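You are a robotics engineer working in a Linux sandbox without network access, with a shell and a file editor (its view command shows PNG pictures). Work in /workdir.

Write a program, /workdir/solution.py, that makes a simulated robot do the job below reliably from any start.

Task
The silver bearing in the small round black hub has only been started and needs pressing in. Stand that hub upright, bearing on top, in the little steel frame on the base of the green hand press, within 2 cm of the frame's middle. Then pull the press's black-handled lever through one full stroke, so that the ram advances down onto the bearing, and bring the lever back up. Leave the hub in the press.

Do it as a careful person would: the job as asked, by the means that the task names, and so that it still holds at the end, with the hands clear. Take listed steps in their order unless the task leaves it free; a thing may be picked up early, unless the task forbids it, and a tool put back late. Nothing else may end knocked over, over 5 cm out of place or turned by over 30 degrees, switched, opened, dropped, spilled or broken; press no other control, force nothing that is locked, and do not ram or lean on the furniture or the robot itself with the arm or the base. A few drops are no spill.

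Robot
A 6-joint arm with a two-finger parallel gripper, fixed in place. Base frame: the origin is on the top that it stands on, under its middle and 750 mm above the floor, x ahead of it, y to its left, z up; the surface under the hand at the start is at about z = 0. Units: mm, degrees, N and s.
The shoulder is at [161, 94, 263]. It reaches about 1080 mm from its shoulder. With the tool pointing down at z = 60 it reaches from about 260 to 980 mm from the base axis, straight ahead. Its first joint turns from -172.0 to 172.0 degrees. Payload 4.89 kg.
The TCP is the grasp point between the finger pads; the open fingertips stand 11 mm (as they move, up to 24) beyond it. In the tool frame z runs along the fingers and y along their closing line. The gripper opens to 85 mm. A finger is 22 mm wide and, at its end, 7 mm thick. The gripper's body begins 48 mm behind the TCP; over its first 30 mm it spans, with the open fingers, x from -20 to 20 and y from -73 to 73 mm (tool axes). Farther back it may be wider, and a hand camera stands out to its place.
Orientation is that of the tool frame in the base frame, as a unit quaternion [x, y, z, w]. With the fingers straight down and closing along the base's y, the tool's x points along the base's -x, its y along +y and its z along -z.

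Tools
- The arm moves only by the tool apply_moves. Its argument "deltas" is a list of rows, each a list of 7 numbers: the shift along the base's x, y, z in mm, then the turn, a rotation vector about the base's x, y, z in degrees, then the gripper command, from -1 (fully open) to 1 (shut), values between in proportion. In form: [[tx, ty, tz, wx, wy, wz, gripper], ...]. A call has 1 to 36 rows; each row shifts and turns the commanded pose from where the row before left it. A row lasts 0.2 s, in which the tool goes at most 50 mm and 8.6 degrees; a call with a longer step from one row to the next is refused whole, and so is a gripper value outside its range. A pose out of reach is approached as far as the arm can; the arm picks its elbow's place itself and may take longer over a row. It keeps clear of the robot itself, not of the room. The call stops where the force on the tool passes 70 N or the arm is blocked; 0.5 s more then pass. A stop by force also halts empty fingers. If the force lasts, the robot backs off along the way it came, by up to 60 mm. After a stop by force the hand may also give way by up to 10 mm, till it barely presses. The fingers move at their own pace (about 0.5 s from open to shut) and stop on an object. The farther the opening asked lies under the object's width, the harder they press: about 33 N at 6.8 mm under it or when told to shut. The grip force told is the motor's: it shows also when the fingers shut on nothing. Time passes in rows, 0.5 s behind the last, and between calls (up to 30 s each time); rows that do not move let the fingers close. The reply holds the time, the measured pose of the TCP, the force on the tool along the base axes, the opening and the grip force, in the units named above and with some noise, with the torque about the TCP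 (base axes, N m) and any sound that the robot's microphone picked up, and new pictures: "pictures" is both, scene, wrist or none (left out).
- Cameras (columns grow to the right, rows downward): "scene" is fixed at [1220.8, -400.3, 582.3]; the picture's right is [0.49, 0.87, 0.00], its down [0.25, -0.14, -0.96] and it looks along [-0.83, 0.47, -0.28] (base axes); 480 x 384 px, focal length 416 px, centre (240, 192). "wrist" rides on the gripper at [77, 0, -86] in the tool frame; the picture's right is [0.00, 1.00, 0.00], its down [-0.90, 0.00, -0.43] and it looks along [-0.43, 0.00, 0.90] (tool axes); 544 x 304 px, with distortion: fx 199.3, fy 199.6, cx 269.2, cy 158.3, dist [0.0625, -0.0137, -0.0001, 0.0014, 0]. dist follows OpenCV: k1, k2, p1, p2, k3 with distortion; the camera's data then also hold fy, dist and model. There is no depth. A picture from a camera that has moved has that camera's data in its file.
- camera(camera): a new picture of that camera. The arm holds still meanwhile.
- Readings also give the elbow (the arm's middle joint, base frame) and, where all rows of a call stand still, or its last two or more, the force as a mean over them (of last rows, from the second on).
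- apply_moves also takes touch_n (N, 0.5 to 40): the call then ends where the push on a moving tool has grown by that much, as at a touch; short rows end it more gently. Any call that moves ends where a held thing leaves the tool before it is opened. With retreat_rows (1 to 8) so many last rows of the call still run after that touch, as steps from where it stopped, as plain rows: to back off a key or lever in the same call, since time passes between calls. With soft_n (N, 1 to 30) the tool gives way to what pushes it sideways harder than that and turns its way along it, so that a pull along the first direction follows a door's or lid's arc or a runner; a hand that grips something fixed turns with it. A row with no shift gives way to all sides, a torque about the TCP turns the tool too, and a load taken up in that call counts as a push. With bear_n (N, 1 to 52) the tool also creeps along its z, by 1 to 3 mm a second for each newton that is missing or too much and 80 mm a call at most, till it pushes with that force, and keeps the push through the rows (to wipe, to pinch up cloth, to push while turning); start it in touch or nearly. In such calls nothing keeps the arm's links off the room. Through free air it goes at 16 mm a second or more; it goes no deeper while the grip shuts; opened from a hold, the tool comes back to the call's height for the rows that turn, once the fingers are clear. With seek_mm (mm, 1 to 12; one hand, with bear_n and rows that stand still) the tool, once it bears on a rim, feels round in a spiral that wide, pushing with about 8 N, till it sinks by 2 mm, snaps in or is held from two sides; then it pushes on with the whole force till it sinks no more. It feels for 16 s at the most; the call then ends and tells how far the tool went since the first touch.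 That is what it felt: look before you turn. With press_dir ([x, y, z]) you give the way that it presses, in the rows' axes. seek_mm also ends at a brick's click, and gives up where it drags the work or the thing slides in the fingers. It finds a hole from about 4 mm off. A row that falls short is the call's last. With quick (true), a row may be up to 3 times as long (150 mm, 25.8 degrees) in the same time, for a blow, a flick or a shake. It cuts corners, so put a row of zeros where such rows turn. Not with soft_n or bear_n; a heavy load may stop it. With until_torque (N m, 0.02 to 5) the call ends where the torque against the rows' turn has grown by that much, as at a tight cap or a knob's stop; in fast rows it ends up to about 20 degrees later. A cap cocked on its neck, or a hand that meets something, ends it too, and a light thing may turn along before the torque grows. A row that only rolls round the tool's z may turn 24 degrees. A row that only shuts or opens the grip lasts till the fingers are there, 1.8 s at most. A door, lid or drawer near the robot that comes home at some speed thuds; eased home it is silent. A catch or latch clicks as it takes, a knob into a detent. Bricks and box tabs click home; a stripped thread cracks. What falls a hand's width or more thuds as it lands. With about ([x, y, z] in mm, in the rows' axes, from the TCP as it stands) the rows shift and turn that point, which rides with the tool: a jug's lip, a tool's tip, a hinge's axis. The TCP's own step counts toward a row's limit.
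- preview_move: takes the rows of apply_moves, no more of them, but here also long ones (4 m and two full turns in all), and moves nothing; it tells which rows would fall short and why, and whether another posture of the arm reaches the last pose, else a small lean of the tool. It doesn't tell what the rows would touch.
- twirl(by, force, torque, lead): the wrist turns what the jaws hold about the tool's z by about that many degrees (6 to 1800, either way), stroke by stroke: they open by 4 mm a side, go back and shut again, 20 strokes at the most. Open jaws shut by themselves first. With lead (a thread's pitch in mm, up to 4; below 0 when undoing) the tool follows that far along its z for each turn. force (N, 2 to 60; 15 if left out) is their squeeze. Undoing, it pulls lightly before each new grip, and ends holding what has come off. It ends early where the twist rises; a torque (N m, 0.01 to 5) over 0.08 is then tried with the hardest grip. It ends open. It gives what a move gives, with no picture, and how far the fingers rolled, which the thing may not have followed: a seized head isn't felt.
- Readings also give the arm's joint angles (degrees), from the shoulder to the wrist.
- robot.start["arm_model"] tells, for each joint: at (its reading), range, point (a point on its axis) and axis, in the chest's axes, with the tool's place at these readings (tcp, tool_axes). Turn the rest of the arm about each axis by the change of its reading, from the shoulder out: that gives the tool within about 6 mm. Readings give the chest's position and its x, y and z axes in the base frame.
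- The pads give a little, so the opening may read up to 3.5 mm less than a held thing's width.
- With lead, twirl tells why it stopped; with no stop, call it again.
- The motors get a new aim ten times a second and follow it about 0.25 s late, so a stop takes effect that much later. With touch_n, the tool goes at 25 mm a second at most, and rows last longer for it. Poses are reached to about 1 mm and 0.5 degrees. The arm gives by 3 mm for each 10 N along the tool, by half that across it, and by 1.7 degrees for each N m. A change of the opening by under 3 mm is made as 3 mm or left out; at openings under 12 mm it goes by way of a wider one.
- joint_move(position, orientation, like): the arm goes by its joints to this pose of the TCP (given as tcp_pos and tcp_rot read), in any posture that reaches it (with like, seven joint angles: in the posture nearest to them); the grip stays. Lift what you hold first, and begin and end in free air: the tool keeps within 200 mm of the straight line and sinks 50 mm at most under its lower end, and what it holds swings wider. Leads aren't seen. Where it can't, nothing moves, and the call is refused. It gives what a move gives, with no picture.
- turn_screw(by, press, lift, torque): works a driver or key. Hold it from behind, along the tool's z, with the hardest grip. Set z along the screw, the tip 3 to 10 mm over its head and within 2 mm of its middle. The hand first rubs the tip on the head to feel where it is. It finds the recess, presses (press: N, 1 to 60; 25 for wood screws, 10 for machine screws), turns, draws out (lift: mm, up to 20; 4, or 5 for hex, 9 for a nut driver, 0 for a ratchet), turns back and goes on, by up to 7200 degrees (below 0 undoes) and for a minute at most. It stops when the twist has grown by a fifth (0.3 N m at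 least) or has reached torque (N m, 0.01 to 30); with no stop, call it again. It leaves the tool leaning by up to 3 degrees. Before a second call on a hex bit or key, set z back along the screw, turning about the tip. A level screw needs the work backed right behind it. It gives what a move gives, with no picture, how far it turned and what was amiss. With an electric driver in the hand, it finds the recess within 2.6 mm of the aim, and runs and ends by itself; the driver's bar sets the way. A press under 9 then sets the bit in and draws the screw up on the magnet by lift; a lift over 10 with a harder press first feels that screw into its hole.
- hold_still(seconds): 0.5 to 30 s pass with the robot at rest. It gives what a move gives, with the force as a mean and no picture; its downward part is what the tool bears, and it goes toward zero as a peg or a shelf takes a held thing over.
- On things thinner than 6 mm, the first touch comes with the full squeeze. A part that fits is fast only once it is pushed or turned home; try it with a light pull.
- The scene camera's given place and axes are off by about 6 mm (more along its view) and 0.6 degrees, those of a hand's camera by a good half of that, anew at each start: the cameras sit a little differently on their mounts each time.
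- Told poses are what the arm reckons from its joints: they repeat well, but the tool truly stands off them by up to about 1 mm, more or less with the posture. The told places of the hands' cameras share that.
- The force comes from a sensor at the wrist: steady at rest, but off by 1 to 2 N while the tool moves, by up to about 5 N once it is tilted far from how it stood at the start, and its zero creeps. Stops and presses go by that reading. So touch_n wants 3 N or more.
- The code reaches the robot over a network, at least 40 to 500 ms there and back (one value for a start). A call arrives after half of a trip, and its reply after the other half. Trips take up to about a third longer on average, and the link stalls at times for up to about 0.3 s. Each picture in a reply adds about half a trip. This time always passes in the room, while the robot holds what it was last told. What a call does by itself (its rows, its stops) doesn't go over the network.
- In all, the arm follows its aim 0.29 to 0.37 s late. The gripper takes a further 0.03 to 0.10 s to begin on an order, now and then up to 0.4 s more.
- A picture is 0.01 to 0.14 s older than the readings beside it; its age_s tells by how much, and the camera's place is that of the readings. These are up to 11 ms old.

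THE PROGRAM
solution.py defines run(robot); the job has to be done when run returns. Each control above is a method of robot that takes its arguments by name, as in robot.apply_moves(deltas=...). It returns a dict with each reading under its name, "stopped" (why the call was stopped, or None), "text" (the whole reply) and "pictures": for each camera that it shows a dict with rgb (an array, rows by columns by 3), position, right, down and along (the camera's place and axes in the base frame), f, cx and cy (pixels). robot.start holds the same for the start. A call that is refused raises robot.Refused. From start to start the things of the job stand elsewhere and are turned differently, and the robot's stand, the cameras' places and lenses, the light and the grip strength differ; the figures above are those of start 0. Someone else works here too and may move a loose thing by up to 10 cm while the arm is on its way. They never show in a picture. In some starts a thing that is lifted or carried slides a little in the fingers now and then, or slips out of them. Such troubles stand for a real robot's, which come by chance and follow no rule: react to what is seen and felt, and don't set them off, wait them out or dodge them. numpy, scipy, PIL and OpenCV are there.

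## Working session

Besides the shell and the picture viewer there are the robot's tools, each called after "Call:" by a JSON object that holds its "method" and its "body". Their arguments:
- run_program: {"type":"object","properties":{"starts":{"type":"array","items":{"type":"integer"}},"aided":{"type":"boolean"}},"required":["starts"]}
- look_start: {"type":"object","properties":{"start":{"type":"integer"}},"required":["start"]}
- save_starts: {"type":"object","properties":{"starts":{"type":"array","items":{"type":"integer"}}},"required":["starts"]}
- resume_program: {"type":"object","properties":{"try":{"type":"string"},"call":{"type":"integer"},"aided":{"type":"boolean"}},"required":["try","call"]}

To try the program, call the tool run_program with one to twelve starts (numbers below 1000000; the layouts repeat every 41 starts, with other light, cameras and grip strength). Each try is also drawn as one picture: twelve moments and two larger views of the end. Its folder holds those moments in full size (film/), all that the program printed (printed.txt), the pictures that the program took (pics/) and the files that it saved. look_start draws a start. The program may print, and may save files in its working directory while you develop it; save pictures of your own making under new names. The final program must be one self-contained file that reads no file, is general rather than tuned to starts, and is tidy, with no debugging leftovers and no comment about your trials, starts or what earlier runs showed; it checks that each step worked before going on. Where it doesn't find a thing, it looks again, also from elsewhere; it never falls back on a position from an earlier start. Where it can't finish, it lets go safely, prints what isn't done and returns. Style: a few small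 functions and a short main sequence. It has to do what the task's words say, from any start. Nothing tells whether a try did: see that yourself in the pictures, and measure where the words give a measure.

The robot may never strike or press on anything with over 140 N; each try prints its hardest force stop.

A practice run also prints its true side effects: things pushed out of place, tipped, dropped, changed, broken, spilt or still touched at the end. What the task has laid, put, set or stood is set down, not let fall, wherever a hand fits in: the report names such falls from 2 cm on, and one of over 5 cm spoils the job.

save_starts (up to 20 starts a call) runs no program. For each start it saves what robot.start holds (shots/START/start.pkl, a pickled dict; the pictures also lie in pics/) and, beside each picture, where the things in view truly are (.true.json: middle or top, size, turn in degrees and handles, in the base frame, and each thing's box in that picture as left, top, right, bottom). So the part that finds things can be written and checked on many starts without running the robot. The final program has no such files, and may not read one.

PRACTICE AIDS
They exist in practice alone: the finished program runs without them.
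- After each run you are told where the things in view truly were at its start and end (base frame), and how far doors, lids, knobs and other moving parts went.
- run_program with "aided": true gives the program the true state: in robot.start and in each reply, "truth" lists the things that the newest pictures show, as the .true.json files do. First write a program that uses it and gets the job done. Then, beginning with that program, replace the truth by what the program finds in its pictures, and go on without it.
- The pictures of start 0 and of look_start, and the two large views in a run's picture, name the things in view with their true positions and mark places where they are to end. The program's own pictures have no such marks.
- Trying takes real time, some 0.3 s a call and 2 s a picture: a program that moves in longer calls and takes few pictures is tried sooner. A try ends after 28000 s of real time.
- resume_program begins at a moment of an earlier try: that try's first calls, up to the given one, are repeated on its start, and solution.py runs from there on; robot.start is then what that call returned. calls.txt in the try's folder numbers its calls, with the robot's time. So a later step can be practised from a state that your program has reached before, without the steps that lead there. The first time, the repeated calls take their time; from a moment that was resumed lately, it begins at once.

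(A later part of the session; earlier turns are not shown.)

Call:
{"method": "run_program", "body": {"starts": [0,22,1,12], "aided": true}}

```text
start 0: the program ran to its end; ended at 182 s after 132 calls; force stops 0; side effects: none; picture: runs/010_start0/film.png
truly, at the start (base frame, mm): red-dot spindle hub middle [465.0, -24.0, 11.0], turned -136.0 degrees; press anvil top [615.0, 92.0, 25.0], turned -45.0 degrees; press lever middle [691.0, 111.0, 326.0], turned to -0.0 degrees (shut 0.0, open 110.0)
truly, at the end (base frame, mm): red-dot spindle hub middle [615.0, 91.0, 36.0], turned -146.0 degrees; press anvil top [615.0, 92.0, 25.0], turned -45.0 degrees; press lever middle [691.0, 111.0, 326.0], turned to -0.0 degrees (shut 0.0, open 110.0); lid middle [687.0, -30.0, 41.0], turned -45.0 degrees; white spacer middle [593.0, -58.0, 18.0], turned -45.0 degrees; white spacer middle [581.0, -17.0, 18.0], turned -45.0 degrees; press ram middle [615.0, 92.0, 165.0], slid to 0.0 (shut 0.0, open 50.0); white spacer middle [543.0, 4.0, 18.0], turned -45.0 degrees; red-dot hub bearing middle [615.0, 91.0, 43.0], slid to 6.6 (shut 0.0, open 7.0); white spacer middle [542.0, 35.0, 18.0], turned -45.0 degrees; white spacer middle [497.0, 45.0, 18.0], turned -45.0 degrees; alcohol pad middle [619.0, -229.0, 7.0], turned -45.0 degrees; white spacer middle [489.0, 73.0, 18.0], turned -45.0 degrees; board brush middle [552.0, -255.0, 17.0], turned -45.0 degrees; curing box drawer middle [890.0, -129.0, 34.0], slid to -0.0 (shut 0.0, open 170.0); insulating tape middle [792.0, 226.0, 10.0], turned -45.0 degrees
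truly, parts that move: press lever turns from 0 (shut) to 110 (open) degrees: -0 at the start, -0 to 99.9 on the way, -0 at the end; press ram slides from 0 (shut) to 50 (open) mm: 0 at the start, 0 to 43.6 on the way, 0 at the end; motor clamp pads slides from 0 (shut) to 4 (open) mm: -0 at the start, -0 to -0 on the way, -0 at the end; motor clamp turns from 0 (shut) to 95 (open) degrees: 95 at the start, 95 to 95 on the way, 95 at the end; red-dot hub bearing slides from 0 (shut) to 7 (open) mm: 0 at the start, 0 to 6.6 on the way, 6.6 at the end; curing box drawer slides from 0 (shut) to 170 (open) mm: -0 at the start, -0 to -0 on the way, -0 at the end; colour dial turns from 0 (shut) to 200 (open) degrees: 0 at the start, 0 to 0 on the way, 0 at the end
Looking again, as the hub is not where it was.
Done: the hub stands in the press, its bearing is pressed in and the lever is up.

start 22: the program ran to its end; ended at 141 s after 101 calls; force stops 0; side effects: none; picture: runs/010_start22/film.png
truly, at the start (base frame, mm): red-dot spindle hub middle [549.0, -297.0, 11.0], turned -6.0 degrees; press anvil top [500.0, -370.0, 25.0], turned -90.0 degrees; press lever middle [567.0, -410.0, 326.0], turned to -0.0 degrees (shut 0.0, open 110.0); press ram middle [500.0, -370.0, 165.0], slid to 0.0 (shut 0.0, open 50.0)
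truly, at the end (base frame, mm): red-dot spindle hub middle [498.0, -370.0, 36.0], turned -111.0 degrees; press anvil top [500.0, -370.0, 25.0], turned -90.0 degrees; press lever middle [567.0, -410.0, 326.0], turned to -0.0 degrees (shut 0.0, open 110.0); lid middle [486.0, -485.0, 41.0], turned -90.0 degrees; white spacer middle [399.0, -438.0, 18.0], turned -90.0 degrees; white spacer middle [420.0, -401.0, 18.0], turned -90.0 degrees; press ram middle [500.0, -370.0, 165.0], slid to 0.0 (shut 0.0, open 50.0); red-dot hub bearing middle [498.0, -370.0, 43.0], slid to 6.6 (shut 0.0, open 7.0); white spacer middle [408.0, -359.0, 18.0], turned -90.0 degrees; white spacer middle [429.0, -336.0, 18.0], turned -90.0 degrees; alcohol pad middle [276.0, -600.0, 7.0], turned -90.0 degrees; white spacer middle [404.0, -298.0, 18.0], turned -90.0 degrees; board brush middle [210.0, -570.0, 17.0], turned -90.0 degrees; white spacer middle [418.0, -272.0, 18.0], turned -90.0 degrees; curing box drawer middle [538.0, -720.0, 34.0], slid to 0.0 (shut 0.0, open 170.0); sponge middle [205.0, -695.0, 15.0]
truly, parts that move: press lever turns from 0 (shut) to 110 (open) degrees: -0 at the start, -0 to 99.9 on the way, -0 at the end; press ram slides from 0 (shut) to 50 (open) mm: 0 at the start, 0 to 43.6 on the way, 0 at the end; motor clamp pads slides from 0 (shut) to 4 (open) mm: -0 at the start, -0 to -0 on the way, -0 at the end; motor clamp turns from 0 (shut) to 95 (open) degrees: 95 at the start, 95 to 95 on the way, 95 at the end; curing box drawer slides from 0 (shut) to 170 (open) mm: 0 at the start, 0 to 0 on the way, 0 at the end; curing box start button slides from 0 (shut) to 4 (open) mm: -0 at the start, -0 to -0 on the way, -0 at the end; red-dot hub bearing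 slides from 0 (shut) to 7 (open) mm: 0 at the start, 0 to 6.6 on the way, 6.6 at the end; colour dial turns from 0 (shut) to 200 (open) degrees: 0 at the start, 0 to 0 on the way, 0 at the end
Done: the hub stands in the press, its bearing is pressed in and the lever is up.

start 1: the program ran to its end; ended at 161 s after 100 calls; force stops 0; side effects: none; picture: runs/010_start1/film.png
truly, at the start (base frame, mm): red-dot spindle hub middle [338.0, -399.0, 11.0], turned 83.0 degrees; press anvil top [500.0, -370.0, 25.0], turned -90.0 degrees; press lever middle [567.0, -410.0, 326.0], turned to -0.0 degrees (shut 0.0, open 110.0)
truly, at the end (base frame, mm): red-dot spindle hub middle [498.0, -370.0, 36.0], turned 11.0 degrees; press anvil top [500.0, -370.0, 25.0], turned -90.0 degrees; press lever middle [567.0, -410.0, 326.0], turned to -0.0 degrees (shut 0.0, open 110.0); lid middle [486.0, -485.0, 41.0], turned -90.0 degrees; white spacer middle [399.0, -438.0, 18.0], turned -90.0 degrees; parts tub middle [486.0, -485.0, 21.0], turned -90.0 degrees; white spacer middle [420.0, -401.0, 18.0], turned -90.0 degrees; press ram middle [500.0, -370.0, 165.0], slid to 0.0 (shut 0.0, open 50.0); red-dot hub bearing middle [498.0, -370.0, 43.0], slid to 6.6 (shut 0.0, open 7.0); white spacer middle [408.0, -359.0, 18.0], turned -90.0 degrees; white spacer middle [429.0, -336.0, 18.0], turned -90.0 degrees; white spacer middle [404.0, -298.0, 18.0], turned -90.0 degrees; white spacer middle [418.0, -272.0, 18.0], turned -90.0 degrees; curing box drawer middle [538.0, -720.0, 34.0], slid to 0.0 (shut 0.0, open 170.0); insulating tape middle [720.0, -400.0, 10.0], turned -90.0 degrees; lamp head middle [315.0, -165.0, 28.0], turned -87.0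 degrees
truly, parts that move: press lever turns from 0 (shut) to 110 (open) degrees: -0 at the start, -0 to 99.9 on the way, -0 at the end; press ram slides from 0 (shut) to 50 (open) mm: 0 at the start, 0 to 43.6 on the way, 0 at the end; motor clamp pads slides from 0 (shut) to 4 (open) mm: -0 at the start, -0 to -0 on the way, -0 at the end; red-dot hub bearing slides from 0 (shut) to 7 (open) mm: 0 at the start, 0 to 6.6 on the way, 6.6 at the end; curing box drawer slides from 0 (shut) to 170 (open) mm: 0 at the start, 0 to 0 on the way, 0 at the end; curing box start button slides from 0 (shut) to 4 (open) mm: -0 at the start, -0 to -0 on the way, -0 at the end; colour dial turns from 0 (shut) to 200 (open) degrees: 0 at the start, 0 to 0 on the way, 0 at the end
Done: the hub stands in the press, its bearing is pressed in and the lever is up.

start 12: the program ran to its end; ended at 327 s after 301 calls; force stops 0; side effects: none; picture: runs/010_start12/film.png
truly, at the start (base frame, mm): red-dot spindle hub middle [418.0, -366.0, 11.0], turned -83.0 degrees; press anvil top [500.0, -370.0, 25.0], turned -90.0 degrees; press lever middle [567.0, -410.0, 326.0], turned to -0.0 degrees (shut 0.0, open 110.0)
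truly, at the end (base frame, mm): red-dot spindle hub middle [118.0, -309.0, 11.0], turned -130.0 degrees; press anvil top [500.0, -370.0, 25.0], turned -90.0 degrees; press lever middle [567.0, -410.0, 326.0], turned to -0.0 degrees (shut 0.0, open 110.0); red-dot hub bearing middle [118.0, -309.0, 25.0], slid to 0.0 (shut 0.0, open 7.0); lamp head middle [225.0, -155.0, 28.0], turned -84.0 degrees; white spacer middle [352.0, -298.0, 18.0], turned -90.0 degrees; lamp head middle [315.0, -165.0, 28.0], turned -87.0 degrees; lamp head middle [220.0, -85.0, 28.0], turned -84.0 degrees; white spacer middle [356.0, -359.0, 18.0], turned -90.0 degrees; white spacer middle [366.0, -272.0, 18.0], turned -90.0 degrees; white spacer middle [377.0, -336.0, 18.0], turned -90.0 degrees; white spacer middle [347.0, -438.0, 18.0], turned -90.0 degrees; white spacer middle [368.0, -401.0, 18.0], turned -90.0 degrees; lamp head middle [310.0, -90.0, 28.0], turned -101.0 degrees; stepper motor middle [228.0, 23.0, 15.0], turned -104.0 degrees; lid middle [434.0, -485.0, 41.0], turned -90.0 degrees
truly, parts that move: press lever turns from 0 (shut) to 110 (open) degrees: -0 at the start, -0 to -0 on the way, -0 at the end; press ram slides from 0 (shut) to 50 (open) mm: 0 at the start, 0 to 0 on the way, 0 at the end; motor clamp pads slides from 0 (shut) to 4 (open) mm: -0 at the start, -0 to -0 on the way, -0 at the end; curing box drawer slides from 0 (shut) to 170 (open) mm: 0 at the start, 0 to 0 on the way, 0 at the end; curing box start button slides from 0 (shut) to 4 (open) mm: -0 at the start, -0 to -0 on the way, -0 at the end; red-dot hub bearing slides from 0 (shut) to 7 (open) mm: 0 at the start, 0 to 0 on the way, 0 at the end; colour dial turns from 0 (shut) to 200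 (open) degrees: 0 at the start, 0 to 0 on the way, 0 at the end
Looking again, as the arm finds no way there.
Looking again, as the fingers lost their hold.
Not done: the hub is not in the press and the bearing is not pressed in, as the hub could not be stood in the steel frame.
```

```bash
cd /workdir && cat > lg.sh <<'E'
# compact log view
sed -n '/^align/,$p' runs/$1/log.txt | grep -v 'w 8[45]\.[0-9] j\|in reach\|^pick None\|^back_off\|^choose_grasp \[\|^locate_hub \[' | awk '/ pic /{p=$0;next} /^fit_hub|^spot_hub/{if(p)print p;p=""} {print}' | sed 's/ (\([0-9.]*\)s)$//; s/\.0\([],]\)/\1/g; s/, /,/g; s/ pic \[(\[[^]]*\],/ pic tilt/' | awk -v m=$2 '{ if (m!="all" && $0 ~ /^   #.* j \[[^]]*\] *$/) next; print}' | cut -c1-${3:-190}
E
for s in 12 1 0 22; do echo == $s; bash lg.sh 010_start$s; done
```

```text
== 12
align [499.8,-369.4,0] 0.06 [1.8,-0.5,1.1,-0,-0.1,-0]
spot_hub [-81,4.5,0] 0.91
spot_hub [-82.5,4.5,14] 0.46
spot_hub [-289.5,-229.5,25] 0.29
best [-93.4,-1.3,31,25,58] gap -5.8 31
best [-81,4.5,32.5,175,0] gap -0.8 432
   # 36 57.2 31 at [-80.7,5,83] aim [-81,4.5,82.5,175,0] F [-0.7,0,0.5] w 42.3 j [-61,24,0,122,146,90,-56]  {"joints allow a turn about the tool's z of": [230,-120]}
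   # 37 pic tilt0)] | [-81.8,3.5,0]
fit_hub 1 near [-81,4.5,0] -> [-79.6,3.5,0.4] tilt 4.1 worth 0.93
   # 38 60.9 6 at [-78.9,3.4,32.7] aim [-79.6,3.5,32.5,175,0] F [-0.4,0.2,1.1] w 42.3 j [-60,31,0,122,153,90,-56]  {"joints allow a turn about the tool's z of": [230,-120]}
   # 39 63.0 1 at [-78.9,3.5,32.8] aim [-79.6,3.5,32.5,175,0] F [-0.7,0.4,1.2] w 30.4 j [-60,31,0,122,153,90,-56]  {'mean force': [-0.73,0.36,1.32],"joints allow a turn about the tool's z of
   # 40 64.7 3 at [-79,3.4,82.6] aim [-79.6,3.5,82.5,175,0] F [-0.5,0.9,-0.4] w 30.4 j [-60,25,0,121,146,90,-56]  {"joints allow a turn about the tool's z of": [230,-120]}
   # 41 preview would fall short: row 20,21,22,23,24 (row 20: the arm would meet the robot's body; short by 10.0 mm and 6.0 degrees; no clear 
   # 42 preview would fall short: row 20,21,22,23,24,25,26 (row 20: the arm would meet the robot's body; short by 4.0 mm and 3.0 degrees; no
   # 43 preview would fall short: row 19,20,21 (row 19: the arm would meet the robot's body; short by 5.0 mm and 2.0 degrees; no clear posture r
   # 44 preview would fall short: row 19,20,21,22,23,24 (row 19: the arm would meet the robot's body; short by 5.0 mm and 3.0 degrees; no cle
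   # 45 preview would fall short: row 19,20,21,22,23,24,25,26 (row 19: the arm would meet the robot's body; short by 8.0 mm and 4.0 degrees
   # 46 preview would fall short: row 20,21,22,23,24 (row 20: the arm would meet the robot's body; short by 9.0 mm and 5.0 degrees; no clear p
   # 47 preview would fall short: row 19 (row 19: the arm would meet the robot's body; short by 4.0 mm and 2.0 degrees; another posture of the arm
   # 48 preview would fall short: row 19,20,21,22,23,24,25,26 (row 19: the arm would meet the robot's body; short by 8.0 mm and 4.0 degrees
   # 49 preview would fall short: row 18,19,20,21,22,23 (row 18: the arm would meet the robot's body; short by 11.0 mm and 6.0 degrees; no cl
   # 50 preview would fall short: row 20,21,22,23,24,25,26,27,28 (row 20: the arm would meet the robot's body; short by 10.0 mm and 6.0 de
   # 51 preview would fall short: row 18,19,20,21 (row 18: the arm would meet the robot's body; short by 9.0 mm and 4.0 degrees; no clear postu
   # 52 preview would fall short: row 19,20,21 (row 19: the arm would meet the robot's body; short by 15.0 mm and 8.0 degrees; no clear posture 
   # 53 preview would fall short: row 20,21,22,23,24,25,26,27,28 (row 20: the arm would meet the robot's body; short by 10.0 mm and 6.0 de
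   # 54 preview would fall short: row 21,22,23,24 (row 21: the arm would meet the robot's body; short by 14.0 mm and 8.0 degrees; no clear post
   # 55 preview would fall short: row 18,19,20,21 (row 18: the arm would meet the robot's body; short by 13.0 mm and 7.0 degrees; no clear post
best [-394.9,41.3,31,20,58] gap -inf 480
best [-382,46,32.5,20,0] gap 15.8 36
   # 58 77.7 32 at [-381.7,45.8,82.9] aim [-382,46,82.5,20,0] F [0.6,0.2,0.9] w 30.4 j [-104,6,0,150,157,90,56]  {"joints allow a turn about the tool's z of": [110,-230]}
   # 59 pic tilt0)] | [-379.7,46.8,50]
fit_hub 1 near [-381.7,45.8,50.4] -> [-380.2,47.1,50.8] tilt 1.1 worth 0.98
carry [-383.5,44.7,32.5,20,0]
   # 60 79.9 3 at [-383,45.1,51] aim [-383.5,44.7,50.5,20,0] F [-0.3,0.1,-0.2] w 30.4 j [-104,15,0,152,166,90,56]  {"joints allow a turn about the tool's z of": [120,-230]}
   # 61 83.0 12 at [-382.9,44.9,32.8] aim [-383.5,44.7,27.5,20,0] F [-0.3,0.7,0.9] w 30.4 j [-104,20,0,152,172,90,56]  {"joints allow a turn about the tool's z of": [120,-230],'stopped in ro
lower 0.29999999999999716
   # 62 84.5 1 at [-382.8,45,32.7] aim [-383.5,44.7,32.8,20,0] F [-0.3,0.5,0.1] w 42.0 j [-104,20,0,152,172,90,56]  {'mean force': [-0.3,0.48,0.36],"joints allow a turn about the tool's z of
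   # 63 86.3 4 at [-382.8,45.4,82.8] aim [-383.5,44.7,82.8,20,0] F [-0.5,0.4,-0.1] w 42.0 j [-104,6,0,150,157,90,56]  {"joints allow a turn about the tool's z of": [120,-230]}
put_aside [-382,46,0]
   # 64 preview would fall short: row 1,2,3,4,5,6,7,8,9,10 (row 1: the arm would meet the robot's body; short by 1.0 mm and 3.0 degrees; 
   # 65 preview would fall short: row 1,2,3,4,5,6,7,8,9,10 (row 1: the arm would meet the robot's body; short by 1.0 mm and 3.0 degrees; 
   # 66 preview would fall short: row 2,3,4,5,6,7,8,9,10,11 (row 2: the arm would meet the robot's body; short by 1.0 mm and 7.0 degrees;
   # 67 preview would fall short: row 2,3,4,5,6,7,8,9,10,11,12 (row 2: the arm would meet the robot's body; short by 1.0 mm and 8.0 degr
   # 68 preview would fall short: row 2,3,4,5,6,7,8,9,10,11,12 (row 2: the arm would meet the robot's body; short by 1.0 mm and 7.0 degr
best [-375.2,34.2,31,120,58] gap -24.5 31
   # 69 preview would fall short: row 2,3,4 (row 2: the arm would meet the robot's body; short by 1.0 mm and 6.0 degrees; no clear posture reach
   # 70 preview would fall short: row 3,4,5,6 (row 3: the arm would meet the robot's body; short by 0.0 mm and 8.0 degrees; no clear posture re
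best [-380.6,45.2,34.1,150,10] gap 17.2 432
   # 73 93.8 18 at [-380.7,45.1,83.7] aim [-380.6,45.2,84.1,150,10] F [-0.9,-0.3,-0.7] w 42.0 j [-96,9,0,146,150,99,-66]  {"joints allow a turn about the tool's z of": [240,-100]}
   # 74 pic tilt0)] | [-380.7,45.8,0]
fit_hub 1 near [-382,46,0] -> [-381.7,46.4,1.9] tilt 0.5 worth 1.08
   # 75 97.5 6 at [-379.8,45.7,34.1] aim [-380.3,45.6,34.1,150,10] F [-1.4,-0.2,-0.1] w 42.0 j [-96,20,0,147,163,99,-66]  {"joints allow a turn about the tool's z of": [240,-100]}
   # 76 99.0 1 at [-379.7,45.7,34.2] aim [-380.3,45.6,34.1,150,10] F [-1,-0.2,0.7] w 30.8 j [-96,20,0,147,163,99,-66]  {'mean force': [-1.1,-0.17,0.42],"joints allow a turn about the tool's 
   # 77 100.6 3 at [-379.6,45.4,84] aim [-380.3,45.6,84.1,150,10] F [-1.3,-0.4,-1.5] w 30.8 j [-96,9,0,146,150,99,-66]  {"joints allow a turn about the tool's z of": [240,-100]}
   # 78 preview would fall short: row 13,14,15,16,17,18,19,20,21,22 (row 13: the arm would meet the robot's body; short by 1.0 mm and 8.0
   # 79 preview would fall short: row 13,14,15,16,17,18,19,20,21,22 (row 13: the arm would meet the robot's body; short by 2.0 mm and 8.0
   # 80 preview would fall short: row 13,14,15,16,17,18,19,20,21,22,23,24,25 (row 13: the arm would meet the robot's body; short by 0.
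   # 81 preview would fall short: row 13,14,15,16,17,18,19,20,21,22 (row 13: the arm would meet the robot's body; short by 2.0 mm and 8.0
   # 82 preview would fall short: row 13,14,15,16,17,18,19,20 (row 13: the arm would meet the robot's body; short by 1.0 mm and 8.0 degrees
   # 83 preview would fall short: row 13,14,15,16,17,18 (row 13: the arm would meet the robot's body; short by 1.0 mm and 8.0 degrees; no cle
   # 84 preview would fall short: row 13,14,15,16 (row 13: the arm would meet the robot's body; short by 0.0 mm and 4.0 degrees; no clear postu
   # 85 preview would fall short: row 13,14,15,16,17,18,19,20 (row 13: the arm would meet the robot's body; short by 2.0 mm and 7.0 degrees
   # 86 preview would fall short: row 13,14,15,16,17,18,19,20 (row 13: the arm would meet the robot's body; short by 2.0 mm and 5.0 degrees
   # 87 preview would fall short: row 13,14,15,16,17,18,19,20,21,22,23,24,25 (row 13: the arm would meet the robot's body; short by 1.
   # 88 preview would fall short: row 13,14,15,16 (row 13: the arm would meet the robot's body; short by 2.0 mm and 8.0 degrees; no clear postu
   # 89 preview would fall short: row 13,14,15,16,17,18 (row 13: the arm would meet the robot's body; short by 2.0 mm and 6.0 degrees; no cle
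   # 90 preview would fall short: row 14,15,16 (row 14: the arm would meet the robot's body; short by 1.0 mm and 5.0 degrees; no clear posture r
   # 91 preview would fall short: row 12,13,14,15,16,17,18,19,20 (row 12: the arm would meet the robot's body; short by 1.0 mm and 4.0 deg
   # 92 preview would fall short: row 13,14,15,16,17,18,19,20,21,22,23,24,25 (row 13: the arm would meet the robot's body; short by 2.
best [-394.9,-19.3,31,-20,58] gap -inf 480
   # 93 preview would fall short: row 18,19,20,21,22 (row 18: the arm would meet the robot's body; short by 2.0 mm and 5.0 degrees; no clear p
   # 94 preview would fall short: row 16,17,18,19,20,21,22,23,24,25 (row 16: the arm would meet the robot's body; short by 2.0 mm and 7.0
best [-383.6,-24.3,34.1,10,10] gap 22.1 36
   # 97 111.5 19 at [-383.2,-24.4,84.2] aim [-383.6,-24.3,84.1,10,10] F [-0.1,0.7,-0.2] w 30.8 j [-107,13,0,139,148,81,62]  {"joints allow a turn about the tool's z of": [110,-230]}
   # 98 pic tilt1)] | [-382.8,-24.2,50]
fit_hub 1 near [-381.6,-24.1,50.2] -> [-385.6,-24.7,50.5] tilt 5.2 worth 0.91
carry [-379.6,-23.8,34.1,10,10]
   # 99 113.6 3 at [-379.6,-23.1,52.1] aim [-379.6,-23.8,52.1,10,10] F [-0.2,0.3,0.9] w 30.8 j [-107,19,0,140,155,81,63]  {"joints allow a turn about the tool's z of": [110,-230]}
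   # 100 116.8 12 at [-379,-23.8,34.5] aim [-379.6,-23.8,29.1,10,10] F [-0.3,0.5,1.1] w 30.8 j [-107,23,0,140,158,81,63]  {"joints allow a turn about the tool's z of": [110,-230],'stopped in
lower 0.43929172638297587
   # 101 118.2 1 at [-379,-23.8,34.5] aim [-379.6,-23.8,34.3,10,10] F [-0.3,0.4,0.6] w 42.3 j [-107,23,0,140,158,81,63]  {'mean force': [-0.33,0.47,0.8],"joints allow a turn about the tool's
   # 102 120.0 4 at [-379.1,-23.9,84.7] aim [-379.6,-23.8,84.3,10,10] F [0.2,0.7,0.3] w 42.3 j [-107,13,0,139,147,81,63]  {"joints allow a turn about the tool's z of": [110,-230]}
put_aside [-382,-24,0]
   # 103 preview would fall short: row 1,2,3,4,5,6,7 (row 1: the arm would meet the robot's body; short by 1.0 mm and 4.0 degrees; no clear p
   # 104 preview would fall short: row 1,2,3,4,5,6,7,8 (row 1: the arm would meet the robot's body; short by 1.0 mm and 4.0 degrees; no clea
   # 105 preview would fall short: row 2,3,4,5,6,7,9 (row 2: the arm would meet the robot's body; short by 2.0 mm and 7.0 degrees; no clear p
   # 106 preview would fall short: row 4,5,6,7,8,9,10 (row 4: the arm would meet the robot's body; short by 2.0 mm and 8.0 degrees; another p
   # 107 preview would fall short: row 5,6,7,8,9,10,11,12,13 (row 5: the arm would meet the robot's body; short by 1.0 mm and 7.0 degrees; 
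best [-379.6,-37.5,31,100,58] gap -25.6 31
best [-383.1,-25.1,34.1,45,10] gap 18.4 432
   # 110 124.5 6 at [-382.9,-25.2,84.3] aim [-383.1,-25.1,84.1,45,10] F [-0.6,0.2,0.3] w 42.3 j [-105,14,0,135,141,85,30]  {"joints allow a turn about the tool's z of": [140,-200]}
   # 111 pic tilt0)] | [-378.8,-24.2,0]
fit_hub 1 near [-382,-24,0] -> [-379.2,-23.7,0] tilt 0.8 worth 0.93
   # 112 128.2 6 at [-380.1,-24.5,34.3] aim [-380.3,-24.8,34.1,45,10] F [-0,-0.2,0.4] w 42.3 j [-104,23,0,136,151,85,30]  {"joints allow a turn about the tool's z of": [140,-200]}
   # 113 129.7 1 at [-380.2,-24.5,34.5] aim [-380.3,-24.8,34.1,45,10] F [-0.4,-0.5,1.1] w 30.8 j [-104,23,0,136,151,85,30]  {'mean force': [-0.27,-0.35,1],"joints allow a turn about the tool
   # 114 131.3 3 at [-380,-24.6,84.2] aim [-380.3,-24.8,84.1,45,10] F [-0.6,0.1,-0.7] w 30.8 j [-104,14,0,135,141,85,30]  {"joints allow a turn about the tool's z of": [140,-200]}
   # 115 preview would fall short: row 4,5,6,7,8,9,10,11 (row 4: the arm would meet the robot's body; short by 0.0 mm and 6.0 degrees; no cl
   # 116 preview would fall short: row 5,6,7,8,9,10,11,12,13 (row 5: the arm would meet the robot's body; short by 1.0 mm and 7.0 degrees; 
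   # 117 preview would fall short: row 3,4,5,6,7,8,9 (row 3: the arm would meet the robot's body; short by 1.0 mm and 4.0 degrees; no clear p
   # 118 preview would fall short: row 4,5,6,7,8,9,10,11 (row 4: the arm would meet the robot's body; short by 3.0 mm and 5.0 degrees; no cl
   # 119 preview would fall short: row 4,5,6,7,8,9 (row 4: the arm would meet the robot's body; short by 1.0 mm and 7.0 degrees; another postu
   # 120 preview would fall short: row 3,4,5,6,7,8,9 (row 3: the arm would meet the robot's body; short by 2.0 mm and 4.0 degrees; no clear p
   # 121 preview would fall short: row 4,5,6,7,8,9,10,11 (row 4: the arm would meet the robot's body; short by 3.0 mm and 7.0 degrees; no cl
   # 122 preview would fall short: row 5,6,7,8,9,10,11,12,13 (row 5: the arm would meet the robot's body; short by 2.0 mm and 7.0 degrees; 
   # 123 preview would fall short: row 4,5,6,7,8,9,10,11 (row 4: the arm would meet the robot's body; short by 3.0 mm and 7.0 degrees; no cl
   # 124 preview would fall short: row 4,5,6,7,8,9 (row 4: the arm would meet the robot's body; short by 3.0 mm and 7.0 degrees; no clear post
   # 125 preview would fall short: row 3,4,5,6,7,8,9 (row 3: the arm would meet the robot's body; short by 3.0 mm and 3.0 degrees; no clear p
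   # 126 preview would fall short: row 4,5,6,7,8,9,10,11 (row 4: the arm would meet the robot's body; short by 4.0 mm and 4.0 degrees; no cl
   # 127 preview would fall short: row 4,5 (row 4: the arm would meet the robot's body; short by 1.0 mm and 5.0 degrees; another posture of the ar
   # 128 preview would fall short: row 4,5,6,7,8,9,10,11,12,13 (row 4: the arm would meet the robot's body; short by 1.0 mm and 4.0 degree
   # 129 preview would fall short: row 4,5,6,7,8,9,10,11,12,13 (row 4: the arm would meet the robot's body; short by 2.0 mm and 5.0 degree
best [-394.9,-61.3,31,-20,58] gap -inf 480
best [-383.5,-65.5,34.1,-20,10] gap 15.8 36
   # 132 139.7 10 at [-383.6,-65.6,84.5] aim [-383.5,-65.5,84.1,-20,10] F [0.3,0.7,0.6] w 30.8 j [-106,16,0,136,154,80,94]  {"joints allow a turn about the tool's z of": [80,-260]}
   # 133 pic tilt0)] | [-381.8,-66.2,50]
fit_hub 1 near [-382.2,-66.2,50.4] -> [-384.4,-65,48.9] tilt 3.8 worth 0.84
carry [-381.2,-66.6,34.1,-20,10]
   # 134 141.9 3 at [-380.9,-66.6,51.9] aim [-381.2,-66.6,52.1,-20,10] F [-0.4,0.7,0.9] w 30.8 j [-106,22,0,137,160,80,94]  {"joints allow a turn about the tool's z of": [80,-270]}
   # 135 145.0 12 at [-380.7,-66.8,34.5] aim [-381.2,-66.6,29.1,-20,10] F [0.2,0.7,2] w 30.8 j [-106,26,0,137,164,80,94]  {"joints allow a turn about the tool's z of": [80,-270],'stopped in 
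lower 0.43929172638297587
   # 136 146.5 1 at [-380.7,-66.8,34.5] aim [-381.2,-66.6,34.3,-20,10] F [0.2,0.9,1.5] w 42.3 j [-106,26,0,137,164,80,94]  {'mean force': [0.18,0.74,1.5],"joints allow a turn about the tool'
   # 137 148.3 4 at [-380.9,-66.4,84.5] aim [-381.2,-66.6,84.3,-20,10] F [0.6,1.1,0.8] w 42.3 j [-106,17,0,136,154,80,94]  {"joints allow a turn about the tool's z of": [80,-270]}
put_aside [-382,-66,0]
   # 138 preview would fall short: row 2,3,4,5,6,7,8,9 (row 2: the arm would meet the robot's body; short by 2.0 mm and 6.0 degrees; no clea
   # 139 preview would fall short: row 2,3,4,5,6,7,8,9 (row 2: the arm would meet the robot's body; short by 2.0 mm and 7.0 degrees; no clea
< truncated lines 127-394 >
...ut_in_press None
   # 102 pic tilt0)] | [-0.6,0.8,25]
fit_hub 2 near [0,0,25] -> [-0.8,-0.8,24.6] tilt 0.0 worth 0.85
fit_hub 2 near [0,0,25] -> [-1.7,-1.4,30.2] tilt 3.5 worth 0.78
inspect_seat (array([-0.825,-0.825,24.625]),np.True_,np.False_)
   # 103 132.8 15 at [35.9,-39.2,388.2] aim [35.7,-40,387.9,0,-18] F [-0.1,-0,0.3] w 60.5 j [1,24,0,67,78,102,138]  {"joints allow a turn about the tool's z of": [30,-310]}
   # 104 135.5 4 at [81.7,-39.9,381.3] aim [81.2,-40,381.5,0,-30] F [-0.2,-0.2,0.9] w 60.5 j [5,38,0,47,61,108,145]  {"joints allow a turn about the tool's z of": [30,-320]}
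   # 105 136.9 1 at [82.1,-37.9,381.6] aim [81.2,-40,381.5,0,-30] F [-1.1,5.9,1] w 24.2 j [6,38,0,47,61,108,145]  {'mean force': [-3.66,2.83,2.03],"joints allow a turn about the tool's z of"
   # 106 138.1 2 at [71.5,-37.9,383.7] aim [70,-40,384,0,-27] F [1.9,6.1,0.1] w 24.2 j [4,34,0,52,66,107,143]  {"joints allow a turn about the tool's z of": [30,-310]}
   # 107 139.9 5 at [24.7,-38.5,388.2] aim [24.2,-39.6,388,0,-15] F [1.2,2.4,1] w 24.2 j [-1,21,0,72,82,100,136]  {"joints allow a turn about the tool's z of": [40,-310]}
   # 108 142.0 6 at [-37.2,-39.5,378.2] aim [-37.2,-39.6,378.1,0,1.2] F [0.8,0.4,1.3] w 24.2 j [-11,7,0,93,101,89,125]  {"joints allow a turn about the tool's z of": [50,-300]}
   # 109 144.0 6 at [-93.2,-40.2,351] aim [-93.4,-39.6,351.5,0,17.5] F [1,-4.4,1.5] w 24.2 j [-24,-4,0,111,115,73,113]  {"joints allow a turn about the tool's z of": [60,-280]}
   # 110 146.0 6 at [-139,-40.7,310.5] aim [-139.9,-39.8,310.1,0,33.8] F [2.3,-4.3,-0.1] w 24.2 j [-38,-8,0,126,123,56,99]  {"joints allow a turn about the tool's z of": [70,-270]}
   # 111 148.0 6 at [-172.2,-41.3,257.7] aim [-173,-40,257.5,0,50] F [2.3,-8.7,0.1] w 24.2 j [-51,-5,0,137,126,40,82]  {"joints allow a turn about the tool's z of": [90,-250]}
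   # 112 149.2 2 at [-178.3,-41.2,243.5] aim [-178.7,-40.6,243.2,0,54] F [1.8,-4.1,-0.9] w 24.2 j [-53,-2,0,139,126,36,77]  {"joints allow a turn about the tool's z of": [90,-250]}
   # 113 150.4 2 at [-182.7,-41.5,230.6] aim [-183.5,-40.8,228.6,0,58] F [0.7,-1.4,7.5] w 24.2 j [-56,0,0,140,125,33,71]  {"joints allow a turn about the tool's z of": [100,-240]}
   # 114 151.6 2 at [-186.4,-41.4,216.1] aim [-187.2,-40.8,213.7,0,62] F [-1.1,-2.3,9.1] w 24.2 j [-58,4,0,142,124,30,65]  {"joints allow a turn about the tool's z of": [110,-240]}
   # 115 152.9 2 at [-189.6,-41.6,200.6] aim [-189.9,-40.8,198.6,0,66] F [-1.4,-0.6,8.8] w 24.2 j [-59,8,0,142,121,27,58]  {"joints allow a turn about the tool's z of": [110,-230]}
   # 116 154.1 1 at [-190.3,-41.7,193] aim [-190.8,-40.8,191,0,68] F [-1.7,-1.9,8.7] w 24.2 j [-60,10,0,142,120,26,55]  {"joints allow a turn about the tool's z of": [120,-230]}
   # 117 155.0 1 at [-190.7,-41.3,189.6] aim [-191.2,-40.8,187.2,0,69] F [-1.3,-2.2,7.8] w 24.2 j [-60,11,0,142,119,25,53]  {"joints allow a turn about the tool's z of": [120,-230]}
   # 118 156.0 1 at [-191.1,-41.6,185.2] aim [-191.5,-40.8,183.3,0,70] F [-2.4,-3.4,8.4] w 24.2 j [-60,12,0,142,118,24,51]  {"joints allow a turn about the tool's z of": [120,-220]}
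   # 119 157.1 1 at [-191.2,-41.5,183.3] aim [-191.7,-40.8,179.5,0,71] F [-2.4,-2.1,15] w 24.2 j [-61,13,0,142,117,24,49]  {"joints allow a turn about the tool's z of": [120,-220]}
   # 120 158.1 1 at [-191.1,-41.5,182.1] aim [-191.9,-40.8,175.7,0,72] F [-3,1.2,27.8] w 24.2 j [-61,14,0,141,114,23,46]  {"joints allow a turn about the tool's z of": [120,-220]}
   # 121 160.3 7 at [-176.9,-41.2,247.4] aim [-177.3,-40.8,247.6,0,52.8] F [-0.8,-1.8,0] w 24.2 j [-52,-3,0,138,126,38,79]  {"joints allow a turn about the tool's z of": [90,-250]}
   # 122 162.7 7 at [-139.5,-40.7,310.5] aim [-139.7,-40.8,310.6,0,33.6] F [-1.2,-1.5,0.3] w 24.2 j [-38,-8,0,126,123,57,100]  {"joints allow a turn about the tool's z of": [70,-270]}
   # 123 164.8 7 at [-83.2,-40.2,358] aim [-83.5,-40.8,357.8,0,14.4] F [-0.7,3.5,2] w 24.2 j [-21,-2,0,107,112,77,116]  {"joints allow a turn about the tool's z of": [60,-290]}
   # 124 167.1 7 at [-14.3,-39.2,384.2] aim [-14.9,-40.8,383.8,0,-4.8] F [-0.1,4.5,0.9] w 24.2 j [-7,12,0,85,94,94,129]  {"joints allow a turn about the tool's z of": [40,-300]}
   # 125 169.3 7 at [59.4,-38.3,386.5] aim [58.5,-40.6,385.9,0,-24] F [1,8.9,1.3] w 24.2 j [3,31,0,57,69,105,142]  {"joints allow a turn about the tool's z of": [30,-310]}
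   # 126 172.3 16 at [81.4,-37.9,382.1] aim [95.8,-39.9,377.2,0,-34] F [-1.4,3,1.7] w 24.2 j [6,39,0,46,60,108,146]  {"joints allow a turn about the tool's z of": [30,-320],'stopped in row 1
   # 127 173.5 1 at [81.3,-40.1,381.2] aim [81.1,-39.9,381.4,0,-30] F [-0.1,-0.2,1.1] w 60.5 j [6,39,0,46,59,109,146]  {'mean force': [-0.91,-0.16,1.18],"joints allow a turn about the tool's
   # 128 176.5 11 at [-116.1,-39.8,333.6] aim [-116.3,-40,334,0,25] F [0.1,-0.6,-0.6] w 60.5 j [-29,-6,0,118,119,67,108]  {"joints allow a turn about the tool's z of": [60,-280]}
stroke None
   # 132 pic tilt0)] | [-0.6,0.8,25]
fit_hub 2 near [0,0,25] -> [0.6,1.1,18.2] tilt 4.5 worth 0.77
fit_hub 2 near [0,0,25] -> [0,-0.3,24.6] tilt 1.7 worth 0.93
inspect_seat (array([ 0.05 ,-0.3  ,24.625]),np.True_,np.True_)
== 22
align [500,-370.6,0] 0.08 [0.8,-0.1,-2.1,-0.1,-0.6,-0]
spot_hub [49.5,72,0] 0.64
spot_hub [-186,210,14] 0.37
spot_hub [-178.5,210,25] 0.27
best [37.1,66.2,31,25,58] gap -9.8 31
best [49.9,73.5,34.1,75,-10] gap -0.2 432
   # 36 41.1 21 at [49.5,73.5,84.3] aim [49.9,73.5,84.1,75,-10] F [-1,1,-0.4] w 42.2 j [-41,30,0,113,148,99,64]  {"joints allow a turn about the tool's z of": [110,-230]}
   # 37 pic tilt0)] | [49.1,73.5,-0]
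fit_hub 1 near [49.5,72,0] -> [49.2,72,0.4] tilt 1.9 worth 0.98
   # 38 44.2 6 at [49.3,73.8,34.4] aim [49.6,73.5,34.1,75,-10] F [-1.1,0.7,0.1] w 42.2 j [-41,36,0,114,155,99,64]  {"joints allow a turn about the tool's z of": [110,-230]}
   # 39 45.3 1 at [49.1,73.7,34.4] aim [49.6,73.5,34.1,75,-10] F [-0.9,0.7,0.5] w 30.4 j [-41,36,0,114,155,99,64]  {'mean force': [-0.88,0.93,0.66],"joints allow a turn about the tool's z of
   # 40 46.6 3 at [49.2,73.5,84.3] aim [49.6,73.5,84.1,75,-10] F [-0.6,0.6,-0.9] w 30.4 j [-41,30,0,114,148,99,64]  {"joints allow a turn about the tool's z of": [110,-230]}
best [-143.7,-10,31,0,58] gap 10.7 800
best [-128.6,-10.8,34.1,-30,-10] gap 9.9 36
   # 44 54.9 36 at [-129.1,-10.9,209.1] aim [-128.6,-10.8,209.1,-30,-10] F [-0.3,0.6,0.5] w 30.4 j [-64,12,0,112,115,96,146]  {"joints allow a turn about the tool's z of": [20,-320]}
   # 45 56.6 5 at [-128.9,-10.7,84.1] aim [-128.6,-10.8,84.1,-30,-10] F [0.1,0.4,0.3] w 30.4 j [-64,25,0,118,134,96,146]  {"joints allow a turn about the tool's z of": [20,-320]}
   # 46 pic tilt0)] | [-129,-11.2,50]
fit_hub 1 near [-130.3,-9.9,50] -> [-131.1,-9.7,48.2] tilt 0.8 worth 1.00
carry [-127.8,-11,34.1,-30,-10]
   # 47 58.1 3 at [-127.8,-10.8,52] aim [-127.8,-11,52.1,-30,-10] F [-0.5,0.3,0.6] w 30.4 j [-64,29,0,119,139,96,146]  {"joints allow a turn about the tool's z of": [20,-320]}
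   # 48 61.0 12 at [-128.2,-10.8,34.4] aim [-127.8,-11,29.1,-30,-10] F [-0.5,0.6,1.2] w 30.4 j [-64,31,0,119,142,96,146]  {"joints allow a turn about the tool's z of": [20,-320],'stopped in 
lower 0.33929172638296734
   # 49 62.1 1 at [-128.2,-10.9,34.3] aim [-127.8,-11,34.3,-30,-10] F [-0.3,0.4,1.1] w 41.9 j [-64,31,0,119,142,96,146]  {'mean force': [-0.56,0.33,0.98],"joints allow a turn about the tool'
   # 50 63.7 4 at [-128.3,-10.9,83.9] aim [-127.8,-11,84.3,-30,-10] F [-0.4,0.5,0.1] w 41.9 j [-64,25,0,118,134,96,146]  {"joints allow a turn about the tool's z of": [20,-320]}
put_aside [-130,-10,0]
best [-143.7,-10,31,0,58] gap 10.7 31
   # 53 66.8 11 at [-143.6,-10.1,81.1] aim [-143.7,-10,81,0,58] F [4.7,0.3,-2.9] w 41.9 j [-96,33,0,141,165,33,78]  {"joints allow a turn about the tool's z of": [90,-250]}
   # 54 pic tilt0)] | [-128,-11.2,-0]
fit_hub 1 near [-130,-10,0] -> [-126.5,-11.6,1.1] tilt 2.3 worth 1.07
   # 55 69.9 7 at [-140,-11.8,30.9] aim [-140.2,-11.6,31,0,58] F [4.6,0.4,-1.7] w 41.9 j [-96,44,0,139,174,33,78]  {"joints allow a turn about the tool's z of": [90,-250]}
   # 56 71.7 1 at [-140.1,-11.7,30.9] aim [-140.2,-11.6,31,0,58] F [4.4,0.4,-1.3] w 30.4 j [-96,44,0,139,174,33,78]  {'mean force': [4.42,0.22,-1.54],"joints allow a turn about the tool's z 
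   # 57 73.0 3 at [-140.3,-11.4,80.7] aim [-140.2,-11.6,81,0,58] F [4.8,0.5,-2.9] w 30.4 j [-96,34,0,141,165,33,78]  {"joints allow a turn about the tool's z of": [90,-250]}
best [-13.7,0,56,0,58] gap 3.5 7
   # 60 74.7 4 at [-83.7,0.7,84] aim [-83.7,0,84,0,58] F [4.2,0.7,-2.5] w 30.4 j [-87,38,0,140,182,32,95]  {"joints allow a turn about the tool's z of": [80,-270]}
   # 61 pic tilt0)] | [-72,0.7,53]
fit_hub 1 near [-70,0.8,53] -> [-69.6,0.3,51.8] tilt 2.4 worth 1.06
carry [-14.1,0.5,56,0,58]
   # 62 78.6 9 at [-14.4,0.9,75.6] aim [-14.1,0.5,76,0,58] F [4.3,0.5,-3] w 30.4 j [-77,45,0,133,197,34,113]  {"joints allow a turn about the tool's z of": [60,-280]}
   # 63 79.7 2 at [-14.5,0.7,73.7] aim [-14.1,0.5,74,0,58] F [4.2,0.5,-2.5] w 30.4 j [-77,45,0,133,197,34,113]  {"joints allow a turn about the tool's z of": [60,-280]}
   # 64 82.7 12 at [-13.9,0.3,55.7] aim [-14.1,0.5,51,0,58] F [4.9,0.1,-1.2] w 30.4 j [-77,49,0,132,200,34,113]  {"joints allow a turn about the tool's z of": [60,-280],'stopped in row 12': 
lower -0.31667213508440284
   # 65 83.8 1 at [-13.9,0.3,55.7] aim [-14.1,0.5,55.8,0,58] F [4.3,0.5,-1.7] w 41.9 j [-77,49,0,132,200,34,113]  {'mean force': [4.53,0.4,-1.75],"joints allow a turn about the tool's z of":
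   # 66 86.1 8 at [-84.1,0.9,83.5] aim [-84.1,0.5,83.8,0,58] F [4.9,0.6,-2.8] w 41.9 j [-87,38,0,140,182,32,94]  {"joints allow a turn about the tool's z of": [80,-270]}
put_in_press None
   # 70 pic tilt0)] | [-2,0.6,25]
fit_hub 2 near [0,0,25] -> [-0.8,0,23.9] tilt 0.8 worth 0.80
fit_hub 2 near [0,0,25] -> [-2,-0.4,29.1] tilt 3.2 worth 0.77
inspect_seat (array([-0.775, 0.   ,23.875]),np.True_,np.False_)
   # 71 94.4 15 at [35.8,-39.7,388.4] aim [35.7,-40,387.9,0,-18] F [-1.7,0.7,1] w 60.5 j [-48,26,0,66,79,104,134]  {"joints allow a turn about the tool's z of": [40,-300]}
   # 72 96.9 4 at [81,-39.6,381.7] aim [81.2,-40,381.5,0,-30] F [-2.6,0.7,1.8] w 60.5 j [-43,39,0,46,62,110,141]  {"joints allow a turn about the tool's z of": [30,-310]}
   # 73 98.0 1 at [81.1,-39.5,381.9] aim [81.2,-40,381.5,0,-30] F [-2.1,1.9,3] w 24.0 j [-43,39,0,46,62,110,141]  {'mean force': [-2.2,1.27,2.24],"joints allow a turn about the tool's z of":
   # 74 99.2 2 at [70.1,-39.6,384.2] aim [70,-40,384,0,-27] F [0.1,1.5,2] w 24.0 j [-44,35,0,51,66,108,139]  {"joints allow a turn about the tool's z of": [30,-310]}
   # 75 101.1 5 at [24,-39.5,388.2] aim [24.2,-40,388,0,-15] F [0.7,1.8,-0.3] w 24.0 j [-50,22,0,70,83,101,131]  {"joints allow a turn about the tool's z of": [40,-300]}
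   # 76 103.0 6 at [-36.8,-39.4,378.2] aim [-37.2,-40,378.1,0,1.2] F [1.3,2.8,1.1] w 24.0 j [-60,9,0,90,100,89,120]  {"joints allow a turn about the tool's z of": [50,-290]}
   # 77 105.0 6 at [-93.1,-39.4,352] aim [-93.4,-40,351.5,0,17.5] F [1.4,3.4,1.8] w 24.0 j [-72,0,0,107,113,73,108]  {"joints allow a turn about the tool's z of": [60,-280]}
   # 78 106.9 6 at [-139.8,-39.3,310.8] aim [-139.9,-40,310.1,0,33.8] F [2.4,4.5,0.7] w 24.0 j [-86,-4,0,121,120,56,95]  {"joints allow a turn about the tool's z of": [80,-270]}
   # 79 108.8 6 at [-173,-39.1,258.2] aim [-173,-39.8,257.5,0,50] F [3.4,3.4,-0.2] w 24.0 j [-98,0,0,131,122,40,78]  {"joints allow a turn about the tool's z of": [90,-250]}
   # 80 109.9 2 at [-179.2,-39.2,243.4] aim [-178.7,-39.7,243.2,0,54] F [2.9,6,0.5] w 24.0 j [-100,3,0,133,122,37,73]  {"joints allow a turn about the tool's z of": [100,-240]}
   # 81 111.1 2 at [-183.1,-39.3,231.2] aim [-183.5,-39.4,228.6,0,58] F [7.3,1.8,5.8] w 24.0 j [-102,5,0,134,121,34,68]  {"joints allow a turn about the tool's z of": [100,-240]}
   # 82 112.2 2 at [-187,-39.3,216.1] aim [-186.9,-39.4,213.7,0,62] F [4.6,5.4,7.7] w 24.0 j [-104,9,0,134,119,30,62]  {"joints allow a turn about the tool's z of": [110,-230]}
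   # 83 113.3 2 at [-190,-39.4,201] aim [-189.6,-39.1,198.5,0,66] F [4.9,4.1,7.1] w 24.0 j [-105,12,0,135,116,28,56]  {"joints allow a turn about the tool's z of": [120,-230]}
   # 84 114.2 1 at [-190.9,-39.4,193.3] aim [-190.4,-38.9,190.9,0,68] F [2.4,5.1,7.8] w 24.0 j [-106,14,0,135,114,26,52]  {"joints allow a turn about the tool's z of": [120,-220]}
   # 85 115.2 1 at [-191.3,-39.4,189.2] aim [-190.8,-38.7,187.1,0,69] F [4.6,3.9,7.2] w 24.0 j [-106,15,0,135,113,26,50]  {"joints allow a turn about the tool's z of": [120,-220]}
   # 86 116.1 1 at [-191.6,-39.2,185] aim [-190.9,-38.6,183.2,0,70] F [2.9,1,6.3] w 24.0 j [-106,16,0,135,113,25,49]  {"joints allow a turn about the tool's z of": [120,-220]}
   # 87 117.0 1 at [-191.8,-39.3,182.8] aim [-191.2,-38.6,179.4,0,71] F [3.1,3.4,13.8] w 24.0 j [-106,17,0,134,111,25,47]  {"joints allow a turn about the tool's z of": [120,-220]}
   # 88 117.9 1 at [-191.6,-39.1,181.9] aim [-191.3,-38.5,175.6,0,72] F [3.8,6.4,24.6] w 24.0 j [-107,18,0,134,108,24,44]  {"joints allow a turn about the tool's z of": [130,-220]}
   # 89 118.8 1 at [-191.7,-39.3,178.6] aim [-191.4,-38.1,171.7,0,73] F [6,4.8,30.1] w 24.0 j [-107,19,0,134,106,22,41]  {"joints allow a turn about the tool's z of": [130,-220]}
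   # 90 121.0 7 at [-178.2,-39,245.6] aim [-177.4,-37.9,244.6,0,53.6] F [2.6,-5.7,-1.3] w 24.0 j [-100,2,0,133,122,37,74]  {"joints allow a turn about the tool's z of": [100,-250]}
   # 91 123.1 7 at [-140.7,-39.3,310] aim [-140.2,-38.2,308.7,0,34.2] F [2,-5.4,-0.7] w 24.0 j [-86,-4,0,121,120,56,95]  {"joints allow a turn about the tool's z of": [80,-270]}
   # 92 125.2 7 at [-84.2,-39.4,357.8] aim [-83.8,-38.5,356.9,0,14.8] F [0.1,-2.4,0.6] w 24.0 j [-70,1,0,104,111,76,111]  {"joints allow a turn about the tool's z of": [60,-280]}
   # 93 127.3 7 at [-14.6,-39.1,384.2] aim [-14.7,-38.5,383.5,0,-4.6] F [-0.5,-3.6,1.1] w 24.0 j [-55,14,0,83,94,94,125]  {"joints allow a turn about the tool's z of": [50,-300]}
   # 94 129.5 7 at [59,-39.3,386.2] aim [59.4,-38.6,385.7,0,-24] F [-1.4,-3.9,2] w 24.0 j [-45,32,0,56,71,107,138]  {"joints allow a turn about the tool's z of": [30,-310]}
   # 95 132.1 16 at [78.1,-39.6,382.7] aim [96.8,-38.7,377.1,0,-34] F [-2.7,-0.4,2.4] w 24.0 j [-43,38,0,47,62,110,141]  {"joints allow a turn about the tool's z of": [30,-310],'stopped in r
   # 96 133.2 1 at [78,-38.7,382.3] aim [78.3,-38.7,382.2,0,-29] F [-2.6,1.1,1.4] w 60.5 j [-43,38,0,47,62,110,141]  {'mean force': [-2.44,0.91,1.48],"joints allow a turn about the tool's z 
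   # 97 136.2 11 at [-115.9,-40,334.5] aim [-116.3,-40,334,0,25] F [2.2,1.1,-1.5] w 60.5 j [-78,-2,0,113,116,66,103]  {"joints allow a turn about the tool's z of": [70,-270]}
stroke None
   # 101 pic tilt0)] | [-2,0.6,25]
fit_hub 2 near [0,0,25] -> [-0.1,0.6,18.6] tilt 4.6 worth 0.82
fit_hub 2 near [0,0,25] -> [-1.6,-0.6,25] tilt 0.0 worth 1.01
inspect_seat (array([-1.65,-0.65,25.  ]),np.True_,np.True_)
```

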